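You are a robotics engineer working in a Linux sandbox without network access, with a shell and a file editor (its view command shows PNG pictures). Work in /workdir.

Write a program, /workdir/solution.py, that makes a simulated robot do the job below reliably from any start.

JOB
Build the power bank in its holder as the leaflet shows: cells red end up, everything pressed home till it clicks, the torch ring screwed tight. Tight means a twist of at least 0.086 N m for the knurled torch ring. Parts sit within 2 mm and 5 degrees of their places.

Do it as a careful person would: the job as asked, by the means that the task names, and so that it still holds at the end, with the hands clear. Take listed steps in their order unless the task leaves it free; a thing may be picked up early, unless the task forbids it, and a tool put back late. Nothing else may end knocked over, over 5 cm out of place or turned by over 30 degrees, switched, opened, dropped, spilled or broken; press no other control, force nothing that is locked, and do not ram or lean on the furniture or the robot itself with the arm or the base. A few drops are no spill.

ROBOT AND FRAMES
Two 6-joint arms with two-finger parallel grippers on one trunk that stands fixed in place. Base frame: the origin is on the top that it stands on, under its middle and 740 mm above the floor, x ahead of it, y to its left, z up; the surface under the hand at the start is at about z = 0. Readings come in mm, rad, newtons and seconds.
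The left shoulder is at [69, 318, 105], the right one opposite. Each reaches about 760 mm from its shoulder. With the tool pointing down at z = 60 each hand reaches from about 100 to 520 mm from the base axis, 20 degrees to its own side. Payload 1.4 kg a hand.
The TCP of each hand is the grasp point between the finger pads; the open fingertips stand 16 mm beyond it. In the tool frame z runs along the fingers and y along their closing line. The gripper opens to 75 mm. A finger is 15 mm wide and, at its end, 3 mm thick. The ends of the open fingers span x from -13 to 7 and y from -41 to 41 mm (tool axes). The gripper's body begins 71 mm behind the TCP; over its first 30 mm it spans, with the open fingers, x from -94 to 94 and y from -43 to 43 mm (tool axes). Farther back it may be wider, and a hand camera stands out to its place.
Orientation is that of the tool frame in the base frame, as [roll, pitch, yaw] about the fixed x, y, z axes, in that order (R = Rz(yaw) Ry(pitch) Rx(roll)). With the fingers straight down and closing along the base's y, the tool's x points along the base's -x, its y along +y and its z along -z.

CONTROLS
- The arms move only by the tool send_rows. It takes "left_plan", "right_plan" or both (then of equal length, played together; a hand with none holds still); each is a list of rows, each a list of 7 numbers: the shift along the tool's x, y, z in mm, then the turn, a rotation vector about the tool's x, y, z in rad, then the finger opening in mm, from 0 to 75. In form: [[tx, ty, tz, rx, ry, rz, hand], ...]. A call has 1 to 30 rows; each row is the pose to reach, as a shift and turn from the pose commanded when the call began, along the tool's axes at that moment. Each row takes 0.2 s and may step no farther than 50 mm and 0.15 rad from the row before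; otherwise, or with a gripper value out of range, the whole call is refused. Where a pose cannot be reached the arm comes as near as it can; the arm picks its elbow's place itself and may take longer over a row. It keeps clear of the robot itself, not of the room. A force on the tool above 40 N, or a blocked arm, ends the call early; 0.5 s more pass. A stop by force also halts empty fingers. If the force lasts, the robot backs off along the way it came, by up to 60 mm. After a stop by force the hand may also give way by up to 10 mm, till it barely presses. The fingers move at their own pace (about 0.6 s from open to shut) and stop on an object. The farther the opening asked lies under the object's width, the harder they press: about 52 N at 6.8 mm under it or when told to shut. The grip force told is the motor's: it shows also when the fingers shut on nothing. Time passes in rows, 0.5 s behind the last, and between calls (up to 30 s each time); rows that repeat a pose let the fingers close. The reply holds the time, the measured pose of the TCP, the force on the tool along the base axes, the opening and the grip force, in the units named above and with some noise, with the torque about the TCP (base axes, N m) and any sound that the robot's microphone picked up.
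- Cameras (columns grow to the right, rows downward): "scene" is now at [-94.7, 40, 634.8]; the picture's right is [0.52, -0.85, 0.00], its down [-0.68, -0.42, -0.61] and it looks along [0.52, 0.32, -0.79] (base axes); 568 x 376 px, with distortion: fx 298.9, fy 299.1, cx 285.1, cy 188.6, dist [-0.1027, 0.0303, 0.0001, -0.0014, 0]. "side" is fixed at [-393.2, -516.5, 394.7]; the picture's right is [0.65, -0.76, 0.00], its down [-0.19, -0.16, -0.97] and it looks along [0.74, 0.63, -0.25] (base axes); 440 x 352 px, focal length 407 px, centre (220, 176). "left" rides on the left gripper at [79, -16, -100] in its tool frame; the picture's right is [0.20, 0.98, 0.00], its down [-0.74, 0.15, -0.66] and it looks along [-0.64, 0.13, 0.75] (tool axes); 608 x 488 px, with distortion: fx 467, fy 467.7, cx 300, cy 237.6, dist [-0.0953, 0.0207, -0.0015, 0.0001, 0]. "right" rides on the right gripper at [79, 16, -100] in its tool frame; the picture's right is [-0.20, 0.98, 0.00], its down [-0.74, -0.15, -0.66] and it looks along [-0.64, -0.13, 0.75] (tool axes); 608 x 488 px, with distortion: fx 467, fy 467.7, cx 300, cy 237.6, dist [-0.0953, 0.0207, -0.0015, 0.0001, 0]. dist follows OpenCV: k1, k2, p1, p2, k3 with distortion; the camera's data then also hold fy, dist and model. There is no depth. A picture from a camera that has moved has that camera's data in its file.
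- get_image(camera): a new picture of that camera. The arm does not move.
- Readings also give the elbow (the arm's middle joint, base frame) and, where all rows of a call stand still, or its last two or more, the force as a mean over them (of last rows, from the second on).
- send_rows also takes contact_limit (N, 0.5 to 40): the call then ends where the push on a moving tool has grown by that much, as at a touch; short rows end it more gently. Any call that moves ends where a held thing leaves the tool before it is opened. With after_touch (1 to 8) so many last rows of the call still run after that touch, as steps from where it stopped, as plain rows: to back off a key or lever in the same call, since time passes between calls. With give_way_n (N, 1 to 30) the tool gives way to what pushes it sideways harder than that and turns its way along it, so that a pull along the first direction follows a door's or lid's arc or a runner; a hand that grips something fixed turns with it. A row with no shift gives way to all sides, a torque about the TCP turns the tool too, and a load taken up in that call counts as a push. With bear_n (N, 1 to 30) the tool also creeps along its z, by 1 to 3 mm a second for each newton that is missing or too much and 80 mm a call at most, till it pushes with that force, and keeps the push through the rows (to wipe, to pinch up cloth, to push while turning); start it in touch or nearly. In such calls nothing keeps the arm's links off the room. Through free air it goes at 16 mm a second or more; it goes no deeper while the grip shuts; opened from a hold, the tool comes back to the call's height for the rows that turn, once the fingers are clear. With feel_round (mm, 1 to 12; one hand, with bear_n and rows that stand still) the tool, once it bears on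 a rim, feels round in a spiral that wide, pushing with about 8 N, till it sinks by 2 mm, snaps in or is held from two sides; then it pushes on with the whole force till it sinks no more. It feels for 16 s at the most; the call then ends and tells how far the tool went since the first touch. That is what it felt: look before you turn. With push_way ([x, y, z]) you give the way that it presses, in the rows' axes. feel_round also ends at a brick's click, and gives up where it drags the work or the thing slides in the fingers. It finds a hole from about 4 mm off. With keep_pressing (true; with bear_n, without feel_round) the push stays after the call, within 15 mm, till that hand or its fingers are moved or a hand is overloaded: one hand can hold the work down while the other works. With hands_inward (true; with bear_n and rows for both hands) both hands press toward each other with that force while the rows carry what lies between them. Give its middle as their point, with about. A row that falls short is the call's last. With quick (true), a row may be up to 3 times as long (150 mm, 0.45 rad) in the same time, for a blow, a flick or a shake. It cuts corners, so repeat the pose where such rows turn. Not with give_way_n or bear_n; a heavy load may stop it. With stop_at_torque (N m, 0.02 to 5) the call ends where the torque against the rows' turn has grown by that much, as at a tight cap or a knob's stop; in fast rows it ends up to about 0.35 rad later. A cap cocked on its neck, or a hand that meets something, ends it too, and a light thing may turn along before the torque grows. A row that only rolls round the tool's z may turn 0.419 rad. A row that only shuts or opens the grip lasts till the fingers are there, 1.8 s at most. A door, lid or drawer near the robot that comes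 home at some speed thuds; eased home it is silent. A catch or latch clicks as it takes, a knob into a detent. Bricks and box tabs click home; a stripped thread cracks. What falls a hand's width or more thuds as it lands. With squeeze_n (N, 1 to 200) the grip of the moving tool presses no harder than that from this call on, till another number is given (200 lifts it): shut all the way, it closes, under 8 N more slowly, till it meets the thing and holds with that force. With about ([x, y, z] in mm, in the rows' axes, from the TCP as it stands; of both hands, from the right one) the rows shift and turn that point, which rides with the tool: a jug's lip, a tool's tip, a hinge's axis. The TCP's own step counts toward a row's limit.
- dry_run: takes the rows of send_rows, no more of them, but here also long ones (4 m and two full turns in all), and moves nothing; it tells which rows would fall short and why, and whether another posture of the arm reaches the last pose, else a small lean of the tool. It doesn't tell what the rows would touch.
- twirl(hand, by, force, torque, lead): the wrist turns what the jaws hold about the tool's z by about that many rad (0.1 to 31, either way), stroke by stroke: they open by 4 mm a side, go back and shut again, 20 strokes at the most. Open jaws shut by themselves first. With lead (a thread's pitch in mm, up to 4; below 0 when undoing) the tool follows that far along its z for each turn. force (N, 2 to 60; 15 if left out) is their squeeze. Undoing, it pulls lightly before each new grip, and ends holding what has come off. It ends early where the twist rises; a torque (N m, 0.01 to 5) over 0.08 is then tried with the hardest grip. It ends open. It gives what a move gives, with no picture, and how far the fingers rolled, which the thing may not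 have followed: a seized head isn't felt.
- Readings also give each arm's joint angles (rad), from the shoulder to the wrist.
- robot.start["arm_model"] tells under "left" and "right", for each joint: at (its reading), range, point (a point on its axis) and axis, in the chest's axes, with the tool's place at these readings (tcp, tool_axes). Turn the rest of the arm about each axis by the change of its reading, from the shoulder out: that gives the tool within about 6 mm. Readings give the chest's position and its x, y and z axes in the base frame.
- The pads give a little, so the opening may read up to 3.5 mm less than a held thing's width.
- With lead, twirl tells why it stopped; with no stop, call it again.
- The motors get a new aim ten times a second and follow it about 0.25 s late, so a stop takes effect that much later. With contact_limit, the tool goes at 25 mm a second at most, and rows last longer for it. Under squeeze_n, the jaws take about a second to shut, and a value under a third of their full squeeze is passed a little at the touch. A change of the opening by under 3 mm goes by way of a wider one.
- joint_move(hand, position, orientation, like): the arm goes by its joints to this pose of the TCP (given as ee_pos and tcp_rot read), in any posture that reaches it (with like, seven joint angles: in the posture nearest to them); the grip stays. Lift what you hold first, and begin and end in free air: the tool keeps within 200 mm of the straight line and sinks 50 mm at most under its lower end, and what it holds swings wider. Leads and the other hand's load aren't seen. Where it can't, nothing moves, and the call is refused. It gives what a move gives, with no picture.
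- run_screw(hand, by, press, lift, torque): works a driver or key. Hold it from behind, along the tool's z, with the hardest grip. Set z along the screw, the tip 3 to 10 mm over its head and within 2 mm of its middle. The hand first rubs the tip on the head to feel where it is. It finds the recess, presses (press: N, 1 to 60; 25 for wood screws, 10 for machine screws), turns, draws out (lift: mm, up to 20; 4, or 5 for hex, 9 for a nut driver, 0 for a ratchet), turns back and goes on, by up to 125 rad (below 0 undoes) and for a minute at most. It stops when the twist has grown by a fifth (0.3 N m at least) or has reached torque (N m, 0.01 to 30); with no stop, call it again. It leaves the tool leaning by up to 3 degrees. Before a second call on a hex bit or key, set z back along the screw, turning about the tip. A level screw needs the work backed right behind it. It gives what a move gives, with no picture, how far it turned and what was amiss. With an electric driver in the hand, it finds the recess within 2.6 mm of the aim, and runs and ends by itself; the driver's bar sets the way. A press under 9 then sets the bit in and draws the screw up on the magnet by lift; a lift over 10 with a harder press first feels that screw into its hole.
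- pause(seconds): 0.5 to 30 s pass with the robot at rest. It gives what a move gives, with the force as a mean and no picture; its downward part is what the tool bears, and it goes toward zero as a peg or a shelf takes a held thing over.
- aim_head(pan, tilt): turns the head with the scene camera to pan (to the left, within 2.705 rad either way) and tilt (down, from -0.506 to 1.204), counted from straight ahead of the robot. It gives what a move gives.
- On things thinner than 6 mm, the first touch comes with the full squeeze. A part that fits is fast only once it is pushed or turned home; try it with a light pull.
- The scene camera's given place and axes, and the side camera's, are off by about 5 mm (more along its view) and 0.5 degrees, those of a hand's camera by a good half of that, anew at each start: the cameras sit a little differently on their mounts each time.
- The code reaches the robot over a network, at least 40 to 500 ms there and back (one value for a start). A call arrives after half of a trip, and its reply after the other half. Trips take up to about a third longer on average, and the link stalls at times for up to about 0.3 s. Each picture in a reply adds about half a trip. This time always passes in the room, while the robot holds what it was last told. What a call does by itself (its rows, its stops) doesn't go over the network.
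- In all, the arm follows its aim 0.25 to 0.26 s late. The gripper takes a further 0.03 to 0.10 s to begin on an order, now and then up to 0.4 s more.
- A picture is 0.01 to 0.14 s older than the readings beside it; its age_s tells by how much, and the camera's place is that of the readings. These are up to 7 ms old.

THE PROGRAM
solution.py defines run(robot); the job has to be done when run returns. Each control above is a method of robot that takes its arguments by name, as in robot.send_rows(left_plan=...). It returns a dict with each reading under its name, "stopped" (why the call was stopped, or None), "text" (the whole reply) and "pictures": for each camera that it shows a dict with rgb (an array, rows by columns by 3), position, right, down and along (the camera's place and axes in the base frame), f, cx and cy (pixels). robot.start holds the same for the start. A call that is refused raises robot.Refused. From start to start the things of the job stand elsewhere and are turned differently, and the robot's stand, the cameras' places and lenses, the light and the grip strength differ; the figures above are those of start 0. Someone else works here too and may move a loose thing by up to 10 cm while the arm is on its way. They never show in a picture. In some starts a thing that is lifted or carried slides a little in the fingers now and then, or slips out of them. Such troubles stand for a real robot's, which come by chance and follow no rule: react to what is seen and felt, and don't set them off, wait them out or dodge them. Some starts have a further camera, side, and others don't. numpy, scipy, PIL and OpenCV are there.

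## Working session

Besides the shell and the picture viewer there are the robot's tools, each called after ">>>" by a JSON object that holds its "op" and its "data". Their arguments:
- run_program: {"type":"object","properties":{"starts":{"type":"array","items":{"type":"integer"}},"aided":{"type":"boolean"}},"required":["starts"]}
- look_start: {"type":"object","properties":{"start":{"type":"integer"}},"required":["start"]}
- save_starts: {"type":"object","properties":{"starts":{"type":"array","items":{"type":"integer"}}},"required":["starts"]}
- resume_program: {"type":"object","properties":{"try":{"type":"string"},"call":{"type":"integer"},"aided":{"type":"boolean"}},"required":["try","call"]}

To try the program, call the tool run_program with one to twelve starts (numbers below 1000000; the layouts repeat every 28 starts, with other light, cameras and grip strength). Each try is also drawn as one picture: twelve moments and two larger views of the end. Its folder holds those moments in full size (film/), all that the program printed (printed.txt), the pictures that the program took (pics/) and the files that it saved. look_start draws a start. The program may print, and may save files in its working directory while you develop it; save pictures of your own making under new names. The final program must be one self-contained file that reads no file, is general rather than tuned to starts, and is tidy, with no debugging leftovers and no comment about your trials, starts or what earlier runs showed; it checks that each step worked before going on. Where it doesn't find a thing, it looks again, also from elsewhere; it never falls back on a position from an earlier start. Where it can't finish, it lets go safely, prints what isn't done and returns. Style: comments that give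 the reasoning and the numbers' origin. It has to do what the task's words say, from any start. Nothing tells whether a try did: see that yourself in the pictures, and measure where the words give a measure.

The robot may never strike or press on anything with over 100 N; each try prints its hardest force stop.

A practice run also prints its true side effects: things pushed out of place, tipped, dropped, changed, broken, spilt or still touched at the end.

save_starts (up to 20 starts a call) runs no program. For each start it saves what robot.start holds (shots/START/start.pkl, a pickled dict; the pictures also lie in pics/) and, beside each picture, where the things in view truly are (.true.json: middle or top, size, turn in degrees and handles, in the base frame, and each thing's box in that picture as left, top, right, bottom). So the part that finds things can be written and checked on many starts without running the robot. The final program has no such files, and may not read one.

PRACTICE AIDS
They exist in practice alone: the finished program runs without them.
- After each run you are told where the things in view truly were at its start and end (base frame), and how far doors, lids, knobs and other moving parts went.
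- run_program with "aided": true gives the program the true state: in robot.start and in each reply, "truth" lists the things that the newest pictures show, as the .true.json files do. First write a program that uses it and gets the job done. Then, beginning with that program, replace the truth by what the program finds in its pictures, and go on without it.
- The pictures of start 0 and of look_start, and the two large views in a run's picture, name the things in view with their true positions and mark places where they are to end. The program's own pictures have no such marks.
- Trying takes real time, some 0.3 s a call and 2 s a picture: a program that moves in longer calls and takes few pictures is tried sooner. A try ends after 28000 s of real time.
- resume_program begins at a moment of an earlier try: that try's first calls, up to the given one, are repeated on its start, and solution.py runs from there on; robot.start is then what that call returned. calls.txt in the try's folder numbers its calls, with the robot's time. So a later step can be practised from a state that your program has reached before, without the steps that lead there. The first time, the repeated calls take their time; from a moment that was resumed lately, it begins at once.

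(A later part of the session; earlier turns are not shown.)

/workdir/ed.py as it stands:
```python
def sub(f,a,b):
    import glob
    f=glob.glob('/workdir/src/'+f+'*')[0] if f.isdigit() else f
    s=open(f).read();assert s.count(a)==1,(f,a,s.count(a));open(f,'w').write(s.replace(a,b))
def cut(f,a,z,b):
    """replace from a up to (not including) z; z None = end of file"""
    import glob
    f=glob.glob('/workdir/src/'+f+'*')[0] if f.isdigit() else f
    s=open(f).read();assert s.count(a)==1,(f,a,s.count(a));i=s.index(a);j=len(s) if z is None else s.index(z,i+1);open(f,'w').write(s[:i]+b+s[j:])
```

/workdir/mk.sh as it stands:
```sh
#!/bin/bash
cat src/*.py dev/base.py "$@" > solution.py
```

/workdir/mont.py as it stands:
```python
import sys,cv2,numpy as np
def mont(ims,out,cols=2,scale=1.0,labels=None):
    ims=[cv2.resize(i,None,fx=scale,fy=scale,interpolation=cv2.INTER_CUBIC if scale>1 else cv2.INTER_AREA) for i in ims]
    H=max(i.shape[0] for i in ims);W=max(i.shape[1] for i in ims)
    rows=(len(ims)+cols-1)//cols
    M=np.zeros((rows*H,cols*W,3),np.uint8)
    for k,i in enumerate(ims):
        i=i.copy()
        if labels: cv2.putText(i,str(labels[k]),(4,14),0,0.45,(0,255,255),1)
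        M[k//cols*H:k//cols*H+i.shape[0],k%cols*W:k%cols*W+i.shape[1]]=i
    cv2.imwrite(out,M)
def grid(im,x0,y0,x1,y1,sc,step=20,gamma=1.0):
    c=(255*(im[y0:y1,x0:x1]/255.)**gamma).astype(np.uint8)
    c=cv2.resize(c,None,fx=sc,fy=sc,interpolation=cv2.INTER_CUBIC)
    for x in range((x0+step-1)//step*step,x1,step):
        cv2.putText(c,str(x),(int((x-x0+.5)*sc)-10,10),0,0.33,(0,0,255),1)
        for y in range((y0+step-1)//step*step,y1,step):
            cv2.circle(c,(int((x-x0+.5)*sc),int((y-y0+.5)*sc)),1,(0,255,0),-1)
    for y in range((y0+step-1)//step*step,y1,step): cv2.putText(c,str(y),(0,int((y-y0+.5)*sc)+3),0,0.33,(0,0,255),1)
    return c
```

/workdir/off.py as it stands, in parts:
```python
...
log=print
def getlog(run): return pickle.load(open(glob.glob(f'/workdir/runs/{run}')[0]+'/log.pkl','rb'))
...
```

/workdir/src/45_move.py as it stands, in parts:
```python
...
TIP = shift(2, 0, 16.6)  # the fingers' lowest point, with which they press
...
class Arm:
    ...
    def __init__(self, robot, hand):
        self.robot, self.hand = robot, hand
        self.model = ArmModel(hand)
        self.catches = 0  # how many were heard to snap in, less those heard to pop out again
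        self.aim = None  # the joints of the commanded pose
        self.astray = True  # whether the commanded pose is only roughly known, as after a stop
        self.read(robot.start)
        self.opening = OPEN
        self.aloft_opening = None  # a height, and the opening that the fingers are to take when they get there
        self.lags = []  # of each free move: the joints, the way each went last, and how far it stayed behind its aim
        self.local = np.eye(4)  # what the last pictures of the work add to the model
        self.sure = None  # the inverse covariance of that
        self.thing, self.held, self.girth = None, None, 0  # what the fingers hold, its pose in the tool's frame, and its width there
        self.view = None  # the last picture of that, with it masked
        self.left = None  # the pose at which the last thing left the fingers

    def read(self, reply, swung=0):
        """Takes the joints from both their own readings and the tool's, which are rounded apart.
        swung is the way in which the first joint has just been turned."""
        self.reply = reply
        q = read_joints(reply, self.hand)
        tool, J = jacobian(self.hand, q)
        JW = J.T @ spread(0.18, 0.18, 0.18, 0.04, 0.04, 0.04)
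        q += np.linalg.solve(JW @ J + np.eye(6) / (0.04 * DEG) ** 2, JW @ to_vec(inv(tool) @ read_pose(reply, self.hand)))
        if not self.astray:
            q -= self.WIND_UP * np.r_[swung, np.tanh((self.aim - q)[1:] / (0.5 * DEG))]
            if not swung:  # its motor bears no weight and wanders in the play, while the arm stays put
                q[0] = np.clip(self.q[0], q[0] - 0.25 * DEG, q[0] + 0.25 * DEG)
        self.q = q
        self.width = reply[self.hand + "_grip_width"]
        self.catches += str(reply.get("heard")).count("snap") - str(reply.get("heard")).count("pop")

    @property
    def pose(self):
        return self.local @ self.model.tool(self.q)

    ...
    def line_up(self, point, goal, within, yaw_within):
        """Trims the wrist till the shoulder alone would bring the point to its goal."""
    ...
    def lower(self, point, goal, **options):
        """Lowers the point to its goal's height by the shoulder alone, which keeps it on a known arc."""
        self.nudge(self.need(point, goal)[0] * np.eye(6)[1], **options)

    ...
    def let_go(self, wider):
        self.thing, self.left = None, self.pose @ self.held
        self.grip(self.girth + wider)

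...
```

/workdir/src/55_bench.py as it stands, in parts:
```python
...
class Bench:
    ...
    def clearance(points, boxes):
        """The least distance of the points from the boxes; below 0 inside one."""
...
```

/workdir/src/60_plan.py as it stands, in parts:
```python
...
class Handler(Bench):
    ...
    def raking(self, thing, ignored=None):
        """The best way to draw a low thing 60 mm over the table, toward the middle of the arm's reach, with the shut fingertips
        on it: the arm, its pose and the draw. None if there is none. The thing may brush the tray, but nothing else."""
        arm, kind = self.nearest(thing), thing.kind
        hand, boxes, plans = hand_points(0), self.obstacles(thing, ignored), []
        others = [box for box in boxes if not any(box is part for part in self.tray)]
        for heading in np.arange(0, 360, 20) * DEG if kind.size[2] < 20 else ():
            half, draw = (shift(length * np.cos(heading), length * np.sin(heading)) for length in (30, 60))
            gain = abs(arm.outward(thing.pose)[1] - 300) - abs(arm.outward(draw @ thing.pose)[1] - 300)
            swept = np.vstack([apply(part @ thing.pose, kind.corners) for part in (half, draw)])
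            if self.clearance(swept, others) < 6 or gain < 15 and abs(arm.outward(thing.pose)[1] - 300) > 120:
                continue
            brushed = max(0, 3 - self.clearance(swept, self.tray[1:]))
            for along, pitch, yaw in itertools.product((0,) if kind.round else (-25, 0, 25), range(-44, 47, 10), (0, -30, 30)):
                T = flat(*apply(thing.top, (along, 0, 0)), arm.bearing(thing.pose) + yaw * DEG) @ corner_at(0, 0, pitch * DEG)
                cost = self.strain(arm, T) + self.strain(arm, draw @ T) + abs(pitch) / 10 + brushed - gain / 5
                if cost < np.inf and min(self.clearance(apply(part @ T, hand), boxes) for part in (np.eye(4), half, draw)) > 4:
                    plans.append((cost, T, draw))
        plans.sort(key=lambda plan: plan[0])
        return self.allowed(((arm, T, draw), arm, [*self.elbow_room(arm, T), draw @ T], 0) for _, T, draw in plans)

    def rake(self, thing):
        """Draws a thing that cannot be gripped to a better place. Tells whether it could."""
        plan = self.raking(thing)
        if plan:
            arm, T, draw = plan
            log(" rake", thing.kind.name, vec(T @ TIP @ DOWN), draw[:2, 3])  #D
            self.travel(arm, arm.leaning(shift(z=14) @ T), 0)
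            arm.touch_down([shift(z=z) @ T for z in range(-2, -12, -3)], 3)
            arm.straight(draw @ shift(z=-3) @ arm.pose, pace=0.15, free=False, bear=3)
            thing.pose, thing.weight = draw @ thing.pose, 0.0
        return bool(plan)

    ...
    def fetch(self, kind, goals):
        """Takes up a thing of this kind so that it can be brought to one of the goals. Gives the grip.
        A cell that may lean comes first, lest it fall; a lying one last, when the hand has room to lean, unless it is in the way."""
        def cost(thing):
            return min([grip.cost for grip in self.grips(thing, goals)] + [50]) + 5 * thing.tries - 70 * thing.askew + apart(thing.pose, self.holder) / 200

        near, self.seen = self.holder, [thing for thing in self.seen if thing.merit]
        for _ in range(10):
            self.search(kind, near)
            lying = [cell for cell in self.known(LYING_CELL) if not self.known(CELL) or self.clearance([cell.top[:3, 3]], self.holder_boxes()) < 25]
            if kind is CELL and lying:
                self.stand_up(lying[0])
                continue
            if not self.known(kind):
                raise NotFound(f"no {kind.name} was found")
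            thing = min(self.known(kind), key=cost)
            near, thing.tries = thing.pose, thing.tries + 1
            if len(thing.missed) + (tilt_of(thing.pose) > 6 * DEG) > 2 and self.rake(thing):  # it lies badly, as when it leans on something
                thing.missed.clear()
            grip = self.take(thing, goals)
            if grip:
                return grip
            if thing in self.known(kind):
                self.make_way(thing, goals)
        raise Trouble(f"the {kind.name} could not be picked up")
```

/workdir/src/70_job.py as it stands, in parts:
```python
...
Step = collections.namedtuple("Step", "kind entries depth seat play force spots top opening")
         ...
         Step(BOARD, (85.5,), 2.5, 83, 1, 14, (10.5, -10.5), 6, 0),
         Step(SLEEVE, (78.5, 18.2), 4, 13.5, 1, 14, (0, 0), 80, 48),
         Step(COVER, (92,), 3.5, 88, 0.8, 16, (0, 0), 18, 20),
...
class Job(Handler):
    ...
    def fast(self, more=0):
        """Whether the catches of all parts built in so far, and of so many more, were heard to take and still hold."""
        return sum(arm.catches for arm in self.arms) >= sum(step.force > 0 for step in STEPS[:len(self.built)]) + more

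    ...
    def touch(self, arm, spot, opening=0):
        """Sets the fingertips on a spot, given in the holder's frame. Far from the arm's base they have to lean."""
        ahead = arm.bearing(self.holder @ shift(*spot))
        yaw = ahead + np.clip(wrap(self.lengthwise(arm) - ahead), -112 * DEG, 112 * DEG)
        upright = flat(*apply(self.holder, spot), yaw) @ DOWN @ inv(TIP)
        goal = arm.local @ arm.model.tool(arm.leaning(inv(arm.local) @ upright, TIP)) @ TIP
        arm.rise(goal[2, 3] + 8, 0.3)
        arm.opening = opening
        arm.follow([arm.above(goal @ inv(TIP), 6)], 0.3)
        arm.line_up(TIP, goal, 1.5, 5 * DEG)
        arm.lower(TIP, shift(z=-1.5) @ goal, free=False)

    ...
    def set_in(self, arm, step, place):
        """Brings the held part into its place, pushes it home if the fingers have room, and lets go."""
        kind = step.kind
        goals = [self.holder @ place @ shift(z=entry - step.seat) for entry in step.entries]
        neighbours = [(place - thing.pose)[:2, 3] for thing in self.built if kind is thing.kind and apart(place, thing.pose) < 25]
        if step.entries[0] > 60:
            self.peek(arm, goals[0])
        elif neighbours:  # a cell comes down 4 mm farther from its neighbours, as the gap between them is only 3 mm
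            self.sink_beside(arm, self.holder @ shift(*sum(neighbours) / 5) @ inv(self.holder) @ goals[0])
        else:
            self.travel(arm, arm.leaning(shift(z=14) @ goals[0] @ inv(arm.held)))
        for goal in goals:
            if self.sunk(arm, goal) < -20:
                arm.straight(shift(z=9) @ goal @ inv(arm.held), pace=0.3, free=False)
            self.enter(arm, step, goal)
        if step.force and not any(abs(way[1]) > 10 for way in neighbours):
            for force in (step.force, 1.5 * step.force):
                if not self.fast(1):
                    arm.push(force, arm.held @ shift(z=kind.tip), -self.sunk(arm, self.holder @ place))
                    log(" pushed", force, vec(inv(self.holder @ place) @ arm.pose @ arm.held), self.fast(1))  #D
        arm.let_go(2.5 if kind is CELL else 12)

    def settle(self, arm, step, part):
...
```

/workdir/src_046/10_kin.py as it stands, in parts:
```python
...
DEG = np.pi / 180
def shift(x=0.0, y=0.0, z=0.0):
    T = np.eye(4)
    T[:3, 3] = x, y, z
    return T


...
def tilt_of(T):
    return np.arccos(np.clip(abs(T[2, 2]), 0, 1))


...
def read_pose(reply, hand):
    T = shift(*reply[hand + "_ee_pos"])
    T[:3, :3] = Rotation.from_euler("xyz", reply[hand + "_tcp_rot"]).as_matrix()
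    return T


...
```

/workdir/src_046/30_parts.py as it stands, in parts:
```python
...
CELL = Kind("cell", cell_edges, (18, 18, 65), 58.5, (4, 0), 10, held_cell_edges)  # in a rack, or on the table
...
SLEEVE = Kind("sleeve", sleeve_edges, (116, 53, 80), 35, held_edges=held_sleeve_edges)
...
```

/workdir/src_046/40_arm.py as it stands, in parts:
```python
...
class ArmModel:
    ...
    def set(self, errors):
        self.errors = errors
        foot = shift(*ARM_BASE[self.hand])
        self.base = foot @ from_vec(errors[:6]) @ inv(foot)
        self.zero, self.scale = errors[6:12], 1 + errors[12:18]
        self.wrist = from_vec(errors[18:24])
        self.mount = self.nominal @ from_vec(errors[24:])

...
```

```bash
cd /workdir; cat > e2.py <<'E'
from ed import *
sub('45','''        self.catches = 0  # how many were heard to snap in, less those heard to pop out again
''','''        self.snaps, self.pops = 0, 0  # how many catches were heard to take, and to come undone again
''')
sub('45','''        self.catches += str(reply.get("heard")).count("snap") - str(reply.get("heard")).count("pop")
''','''        self.snaps += str(reply.get("heard")).count("snap")
        self.pops += str(reply.get("heard")).count("pop")
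''')
sub('70','sum(arm.catches for arm','sum(arm.snaps - arm.pops for arm')
sub('70','Step(SLEEVE, (78.5, 18.2), 4, 13.5, 1, 14, (0, 0), 80, 48),','Step(SLEEVE, (77.5, 18.2), 2.8, 13.5, 1, 14, (0, 0, 0), 80, 48),  # first over the orange spacer (3 mm down it), then over the foot')
sub('70','''        if step.force and not any(abs(way[1]) > 10 for way in neighbours):
''','''        # The sleeve's catch may pop open again if it takes while the fingers hold the sleeve.
        if step.force and kind is not SLEEVE and not any(abs(way[1]) > 10 for way in neighbours):
''')
sub('70','''        arm.let_go(2.5 if kind is CELL else 12)
''','''        if step.force and not self.fast(1) and any(arm.pops for arm in self.arms):  # eased out, a popped catch can click anew
            arm.lower(arm.held, shift(z=min(3, step.entries[-1] - step.seat - 1)) @ arm.pose @ arm.held, free=False)
            log(" eased out")  #D
        arm.let_go(2.5 if kind is CELL else 12)
''')
sub('60','''            if len(thing.missed) + (tilt_of(thing.pose) > 6 * DEG) > 2 and self.rake(thing):  # it lies badly, as when it leans on something
                thing.missed.clear()
''','''            if len(thing.missed) + (tilt_of(thing.pose) > 6 * DEG) > 2:  # it lies badly, as when it leans on something
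                self.rake(thing)
''')
sub('60','thing.pose, thing.weight = draw @ thing.pose, 0.0','thing.pose, thing.weight, thing.missed = draw @ thing.pose, 0.0, []')
E
python e2.py; grep -n -A4 " rake red" runs/047_start99/log.txt | cut -c1-120 | head -24; cat > t36.py <<'E'
from off import *
L=getlog('047_start99')[0]
for l in L:
    if 148<=l[0]<=166 or 232<=l[0]<=243:
        r=l[3];h='left'
        if l[1]=='send_rows': print(' ',l[0],r['clock'],(read_pose(r,h)@TIP)[:3,3],r[h+'_ft_force'],r[h+'_grip_width'],[(t['centre'],t['tilt']) for t in r.get('truth',[]) if 'red' in t['name']])
E
python t36.py; python - <<'E'
from off import *
V=getlog('047_start99')[1]
print([(i,v['tag'][:3],v['n']) for i,v in enumerate(V) if v['n']>140])
E
```

```text
43: rake red contact plate [466.48 580.38  13.61   1.67 -25.96   7.24] [ 10.42 -59.09]
44-  down [-0.26  0.25  3.56]
45: rake red contact plate [474.18 521.1   12.98   4.32 -15.61  30.75] [-45.96  38.57]
46-  down [ 1.   -0.07  3.62]
47- inspect False [423.33 584.06  10.53  12.14  13.63  98.55] moved [0. 0. 0.] things 21
48- inspect True [457.21 608.15  10.2   12.02  13.55  97.57] moved [-1.82 -0.57  0.23] things 21
49- make way red contact plate
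50: rake red contact plate [457.67 633.45  14.17   2.45 -35.94   7.55] [ 10.42 -59.09]
51-  down [1.51 2.1  3.4 ]
52-  down [3.36 0.76 5.81]
53- inspect False [467.63 549.06  10.2   12.02  13.55  97.57] moved [0. 0. 0.] things 21
54- inspect True [458.34 606.34  10.09  11.79  13.16  97.76] moved [-1.11 -2.82  1.61] things 21
--
56: rake red contact plate [462.37 606.88  13.98   2.38 -35.95   7.31] [ 10.42 -59.09]
57-  down [2.26 1.72 2.96]
58-  down [5.32 3.33 5.43]
59- inspect False [468.76 547.26  10.09  11.79  13.16  97.76] moved [0. 0. 0.] things 21
60- inspect True [457.44 605.42  10.55  12.24  13.56  97.9 ] moved [-0.76 -3.12  1.72] things 21
--
74: rake red contact plate [466.43 579.97  13.76   1.66 -25.96   7.19] [-45.96 -38.57]
75-  down [ 0.46 -0.4   3.75]
76- inspect False [413.24 565.68  10.66  12.14  13.51  97.68] moved [0. 0. 0.] things 21
77- inspect True [450.56 601.07  12.49  -0.13  -1.25  99.47] moved [-0.8  -0.45  0.09] things 21
78- grip 4.5 left [-3.32  0.   -0.85  0.   10.    0.  ] 54.0 q [  27.62   49.8   -31.37  -18.86   11.58 -110.39]
  148 245.9 [470.88 601.75  88.83] [0.0, -0.9, -1.0] 0.0 [([465.0, 603.0, 11.0], 16)]
  150 252.7 [415.01 558.21  92.89] [-1.7, -2.3, -1.4] 74.6 [([465.0, 603.0, 11.0], 16)]
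  155 265.2 [472.8  570.2   17.72] [-4.1, -3.7, -0.6] 0.0 [([465.0, 603.0, 11.0], 16)]
  156 267.0 [473.24 571.26   9.36] [1.3, 0.4, 1.3] 0.0 [([466.0, 603.0, 11.0], 16)]
  157 269.6 [472.48 570.39   9.34] [-0.3, 0.1, 0.7] 0.0 [([466.0, 603.0, 11.0], 16)]
  158 273.3 [475.18 515.07  -2.47] [-1.0, -0.4, -0.2] 0.0 [([467.0, 592.0, 11.0], 16)]
  161 278.9 [478.83 513.28  29.28] [-2.9, -0.6, -0.5] 0.0 [([467.0, 592.0, 11.0], 16)]
  162 281.3 [480.75 511.5   11.17] [-3.3, -2.2, 0.3] 0.0 [([467.0, 592.0, 11.0], 16)]
  163 283.9 [477.14 509.86   8.95] [-5.1, -1.4, -0.5] 0.0 [([467.0, 592.0, 11.0], 16)]
  164 287.5 [432.04 533.88  -1.1 ] [5.2, 1.5, 2.0] 0.0 [([465.0, 606.0, 11.0], 16)]
  166 292.0 [377.42 533.8   97.66] [6.0, 4.8, 3.0] 75.0 [([465.0, 606.0, 11.0], 16)]
  233 451.4 [387.96 533.58  97.51] [2.7, 1.6, 1.4] 75.3 [([457.0, 599.0, 13.0], 0)]
  237 460.8 [456.91 635.15 101.69] [-5.4, -4.5, -1.6] 75.3 [([457.0, 599.0, 13.0], 0)]
  241 466.0 [459.95 598.73  30.52] [-2.0, -1.8, 0.0] 54.2 [([457.0, 599.0, 13.0], 0)]
  243 467.8 [456.89 598.99   9.13] [-8.3, -4.9, -1.2] 54.2 [([457.0, 599.0, 13.0], 0)]
[(37, 'red', 143), (38, 'red', 151), (39, 'red', 167), (40, 'red', 170), (41, 'red', 181), (42, 'red', 184), (43, 'red', 195), (44, 'red', 198), (45, 'blu', 203), (46, 'blu', 207), (47, 'blu', 212), (48, 'blu', 217), (49, 'red', 224), (50, 'red', 234), (51, 'red', 238), (52, 'red', 242), (53, 'red', 255), (54, 'red', 261)]
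```

```bash
cd /workdir; cat > e3.py <<'E'
from ed import *
sub('70','Step(SLEEVE, (77.5, 18.2), 2.8, 13.5, 1, 14, (0, 0, 0), 80, 48),  # first over the orange spacer (3 mm down it), then over the foot','Step(SLEEVE, (78.5, 18.2), 2.8, 13.5, 1, 14, (0, 0, 0), 80, 48),  # over the orange spacer (2 mm down it), then the foot')
sub('70','arm.line_up(TIP, goal, 1.5, 5 * DEG)','arm.line_up(TIP, goal, 1.1, 5 * DEG)')
sub('60','''            brushed = max(0, 3 - self.clearance(swept, self.tray[1:]))
''','''            brushed = max(0, 3 - self.clearance(swept, self.tray[1:]))
            downhill = thing.pose[:3, 2] @ half[:3, 3]  # what leans on a block comes free sooner if it is drawn up onto it
''')
sub('60','+ brushed - gain / 5','+ brushed + downhill - gain / 5')
E
python e3.py; cat dev/full.py; ./mk.sh dev/full.py; python -c "import solution"; cat > chk.py <<'E'
import ast,builtins,sys,re
src=open(sys.argv[1]).read();t=ast.parse(src)
defined=set(dir(builtins))
for n in ast.walk(t):
    if isinstance(n,(ast.FunctionDef,ast.ClassDef)): defined.add(n.name)
    elif isinstance(n,ast.Name) and isinstance(n.ctx,ast.Store): defined.add(n.id)
    elif isinstance(n,ast.arg): defined.add(n.arg)
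    elif isinstance(n,ast.alias): defined.add((n.asname or n.name).split('.')[0])
    elif isinstance(n,ast.ExceptHandler) and n.name: defined.add(n.name)
loads={n.id for n in ast.walk(t) if isinstance(n,ast.Name) and isinstance(n.ctx,ast.Load)}
attrs={n.attr for n in ast.walk(t) if isinstance(n,ast.Attribute) and isinstance(n.ctx,ast.Load)}
print('undefined',loads-defined)
print('unused names',defined-set(dir(builtins))-loads-attrs)
print('unused attrs',{n.attr for n in ast.walk(t) if isinstance(n,ast.Attribute) and isinstance(n.ctx,ast.Store)}-attrs)
for f in ast.walk(t):
    if isinstance(f,ast.FunctionDef):
        st={n.id for n in ast.walk(f) if isinstance(n,ast.Name) and isinstance(n.ctx,ast.Store)}|{a.arg for a in f.args.args}
        ld={n.id for n in ast.walk(f) if isinstance(n,ast.Name) and isinstance(n.ctx,ast.Load)}
        if st-ld-{'_','self'}: print(' local',f.name,st-ld-{'_','self'})
E
cat src/*.py | grep -v "#D$" > /tmp/f.py; python chk.py /tmp/f.py; grep -n "catches" src/*.py; rm -rf src_048; cp -r src src_048
```

```text
def main(robot):
    Job(robot).work()
undefined set()
unused names {'run', '_', '__init__'}
unused attrs {'place', 'normal', 'points'}
 local seated_reflector_edges {'eye'}
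 local search {'score'}
src/45_move.py:44:        self.snaps, self.pops = 0, 0  # how many catches were heard to take, and to come undone again
src/70_job.py:29:        """Whether the catches of all parts built in so far, and of so many more, were heard to take and still hold."""
```

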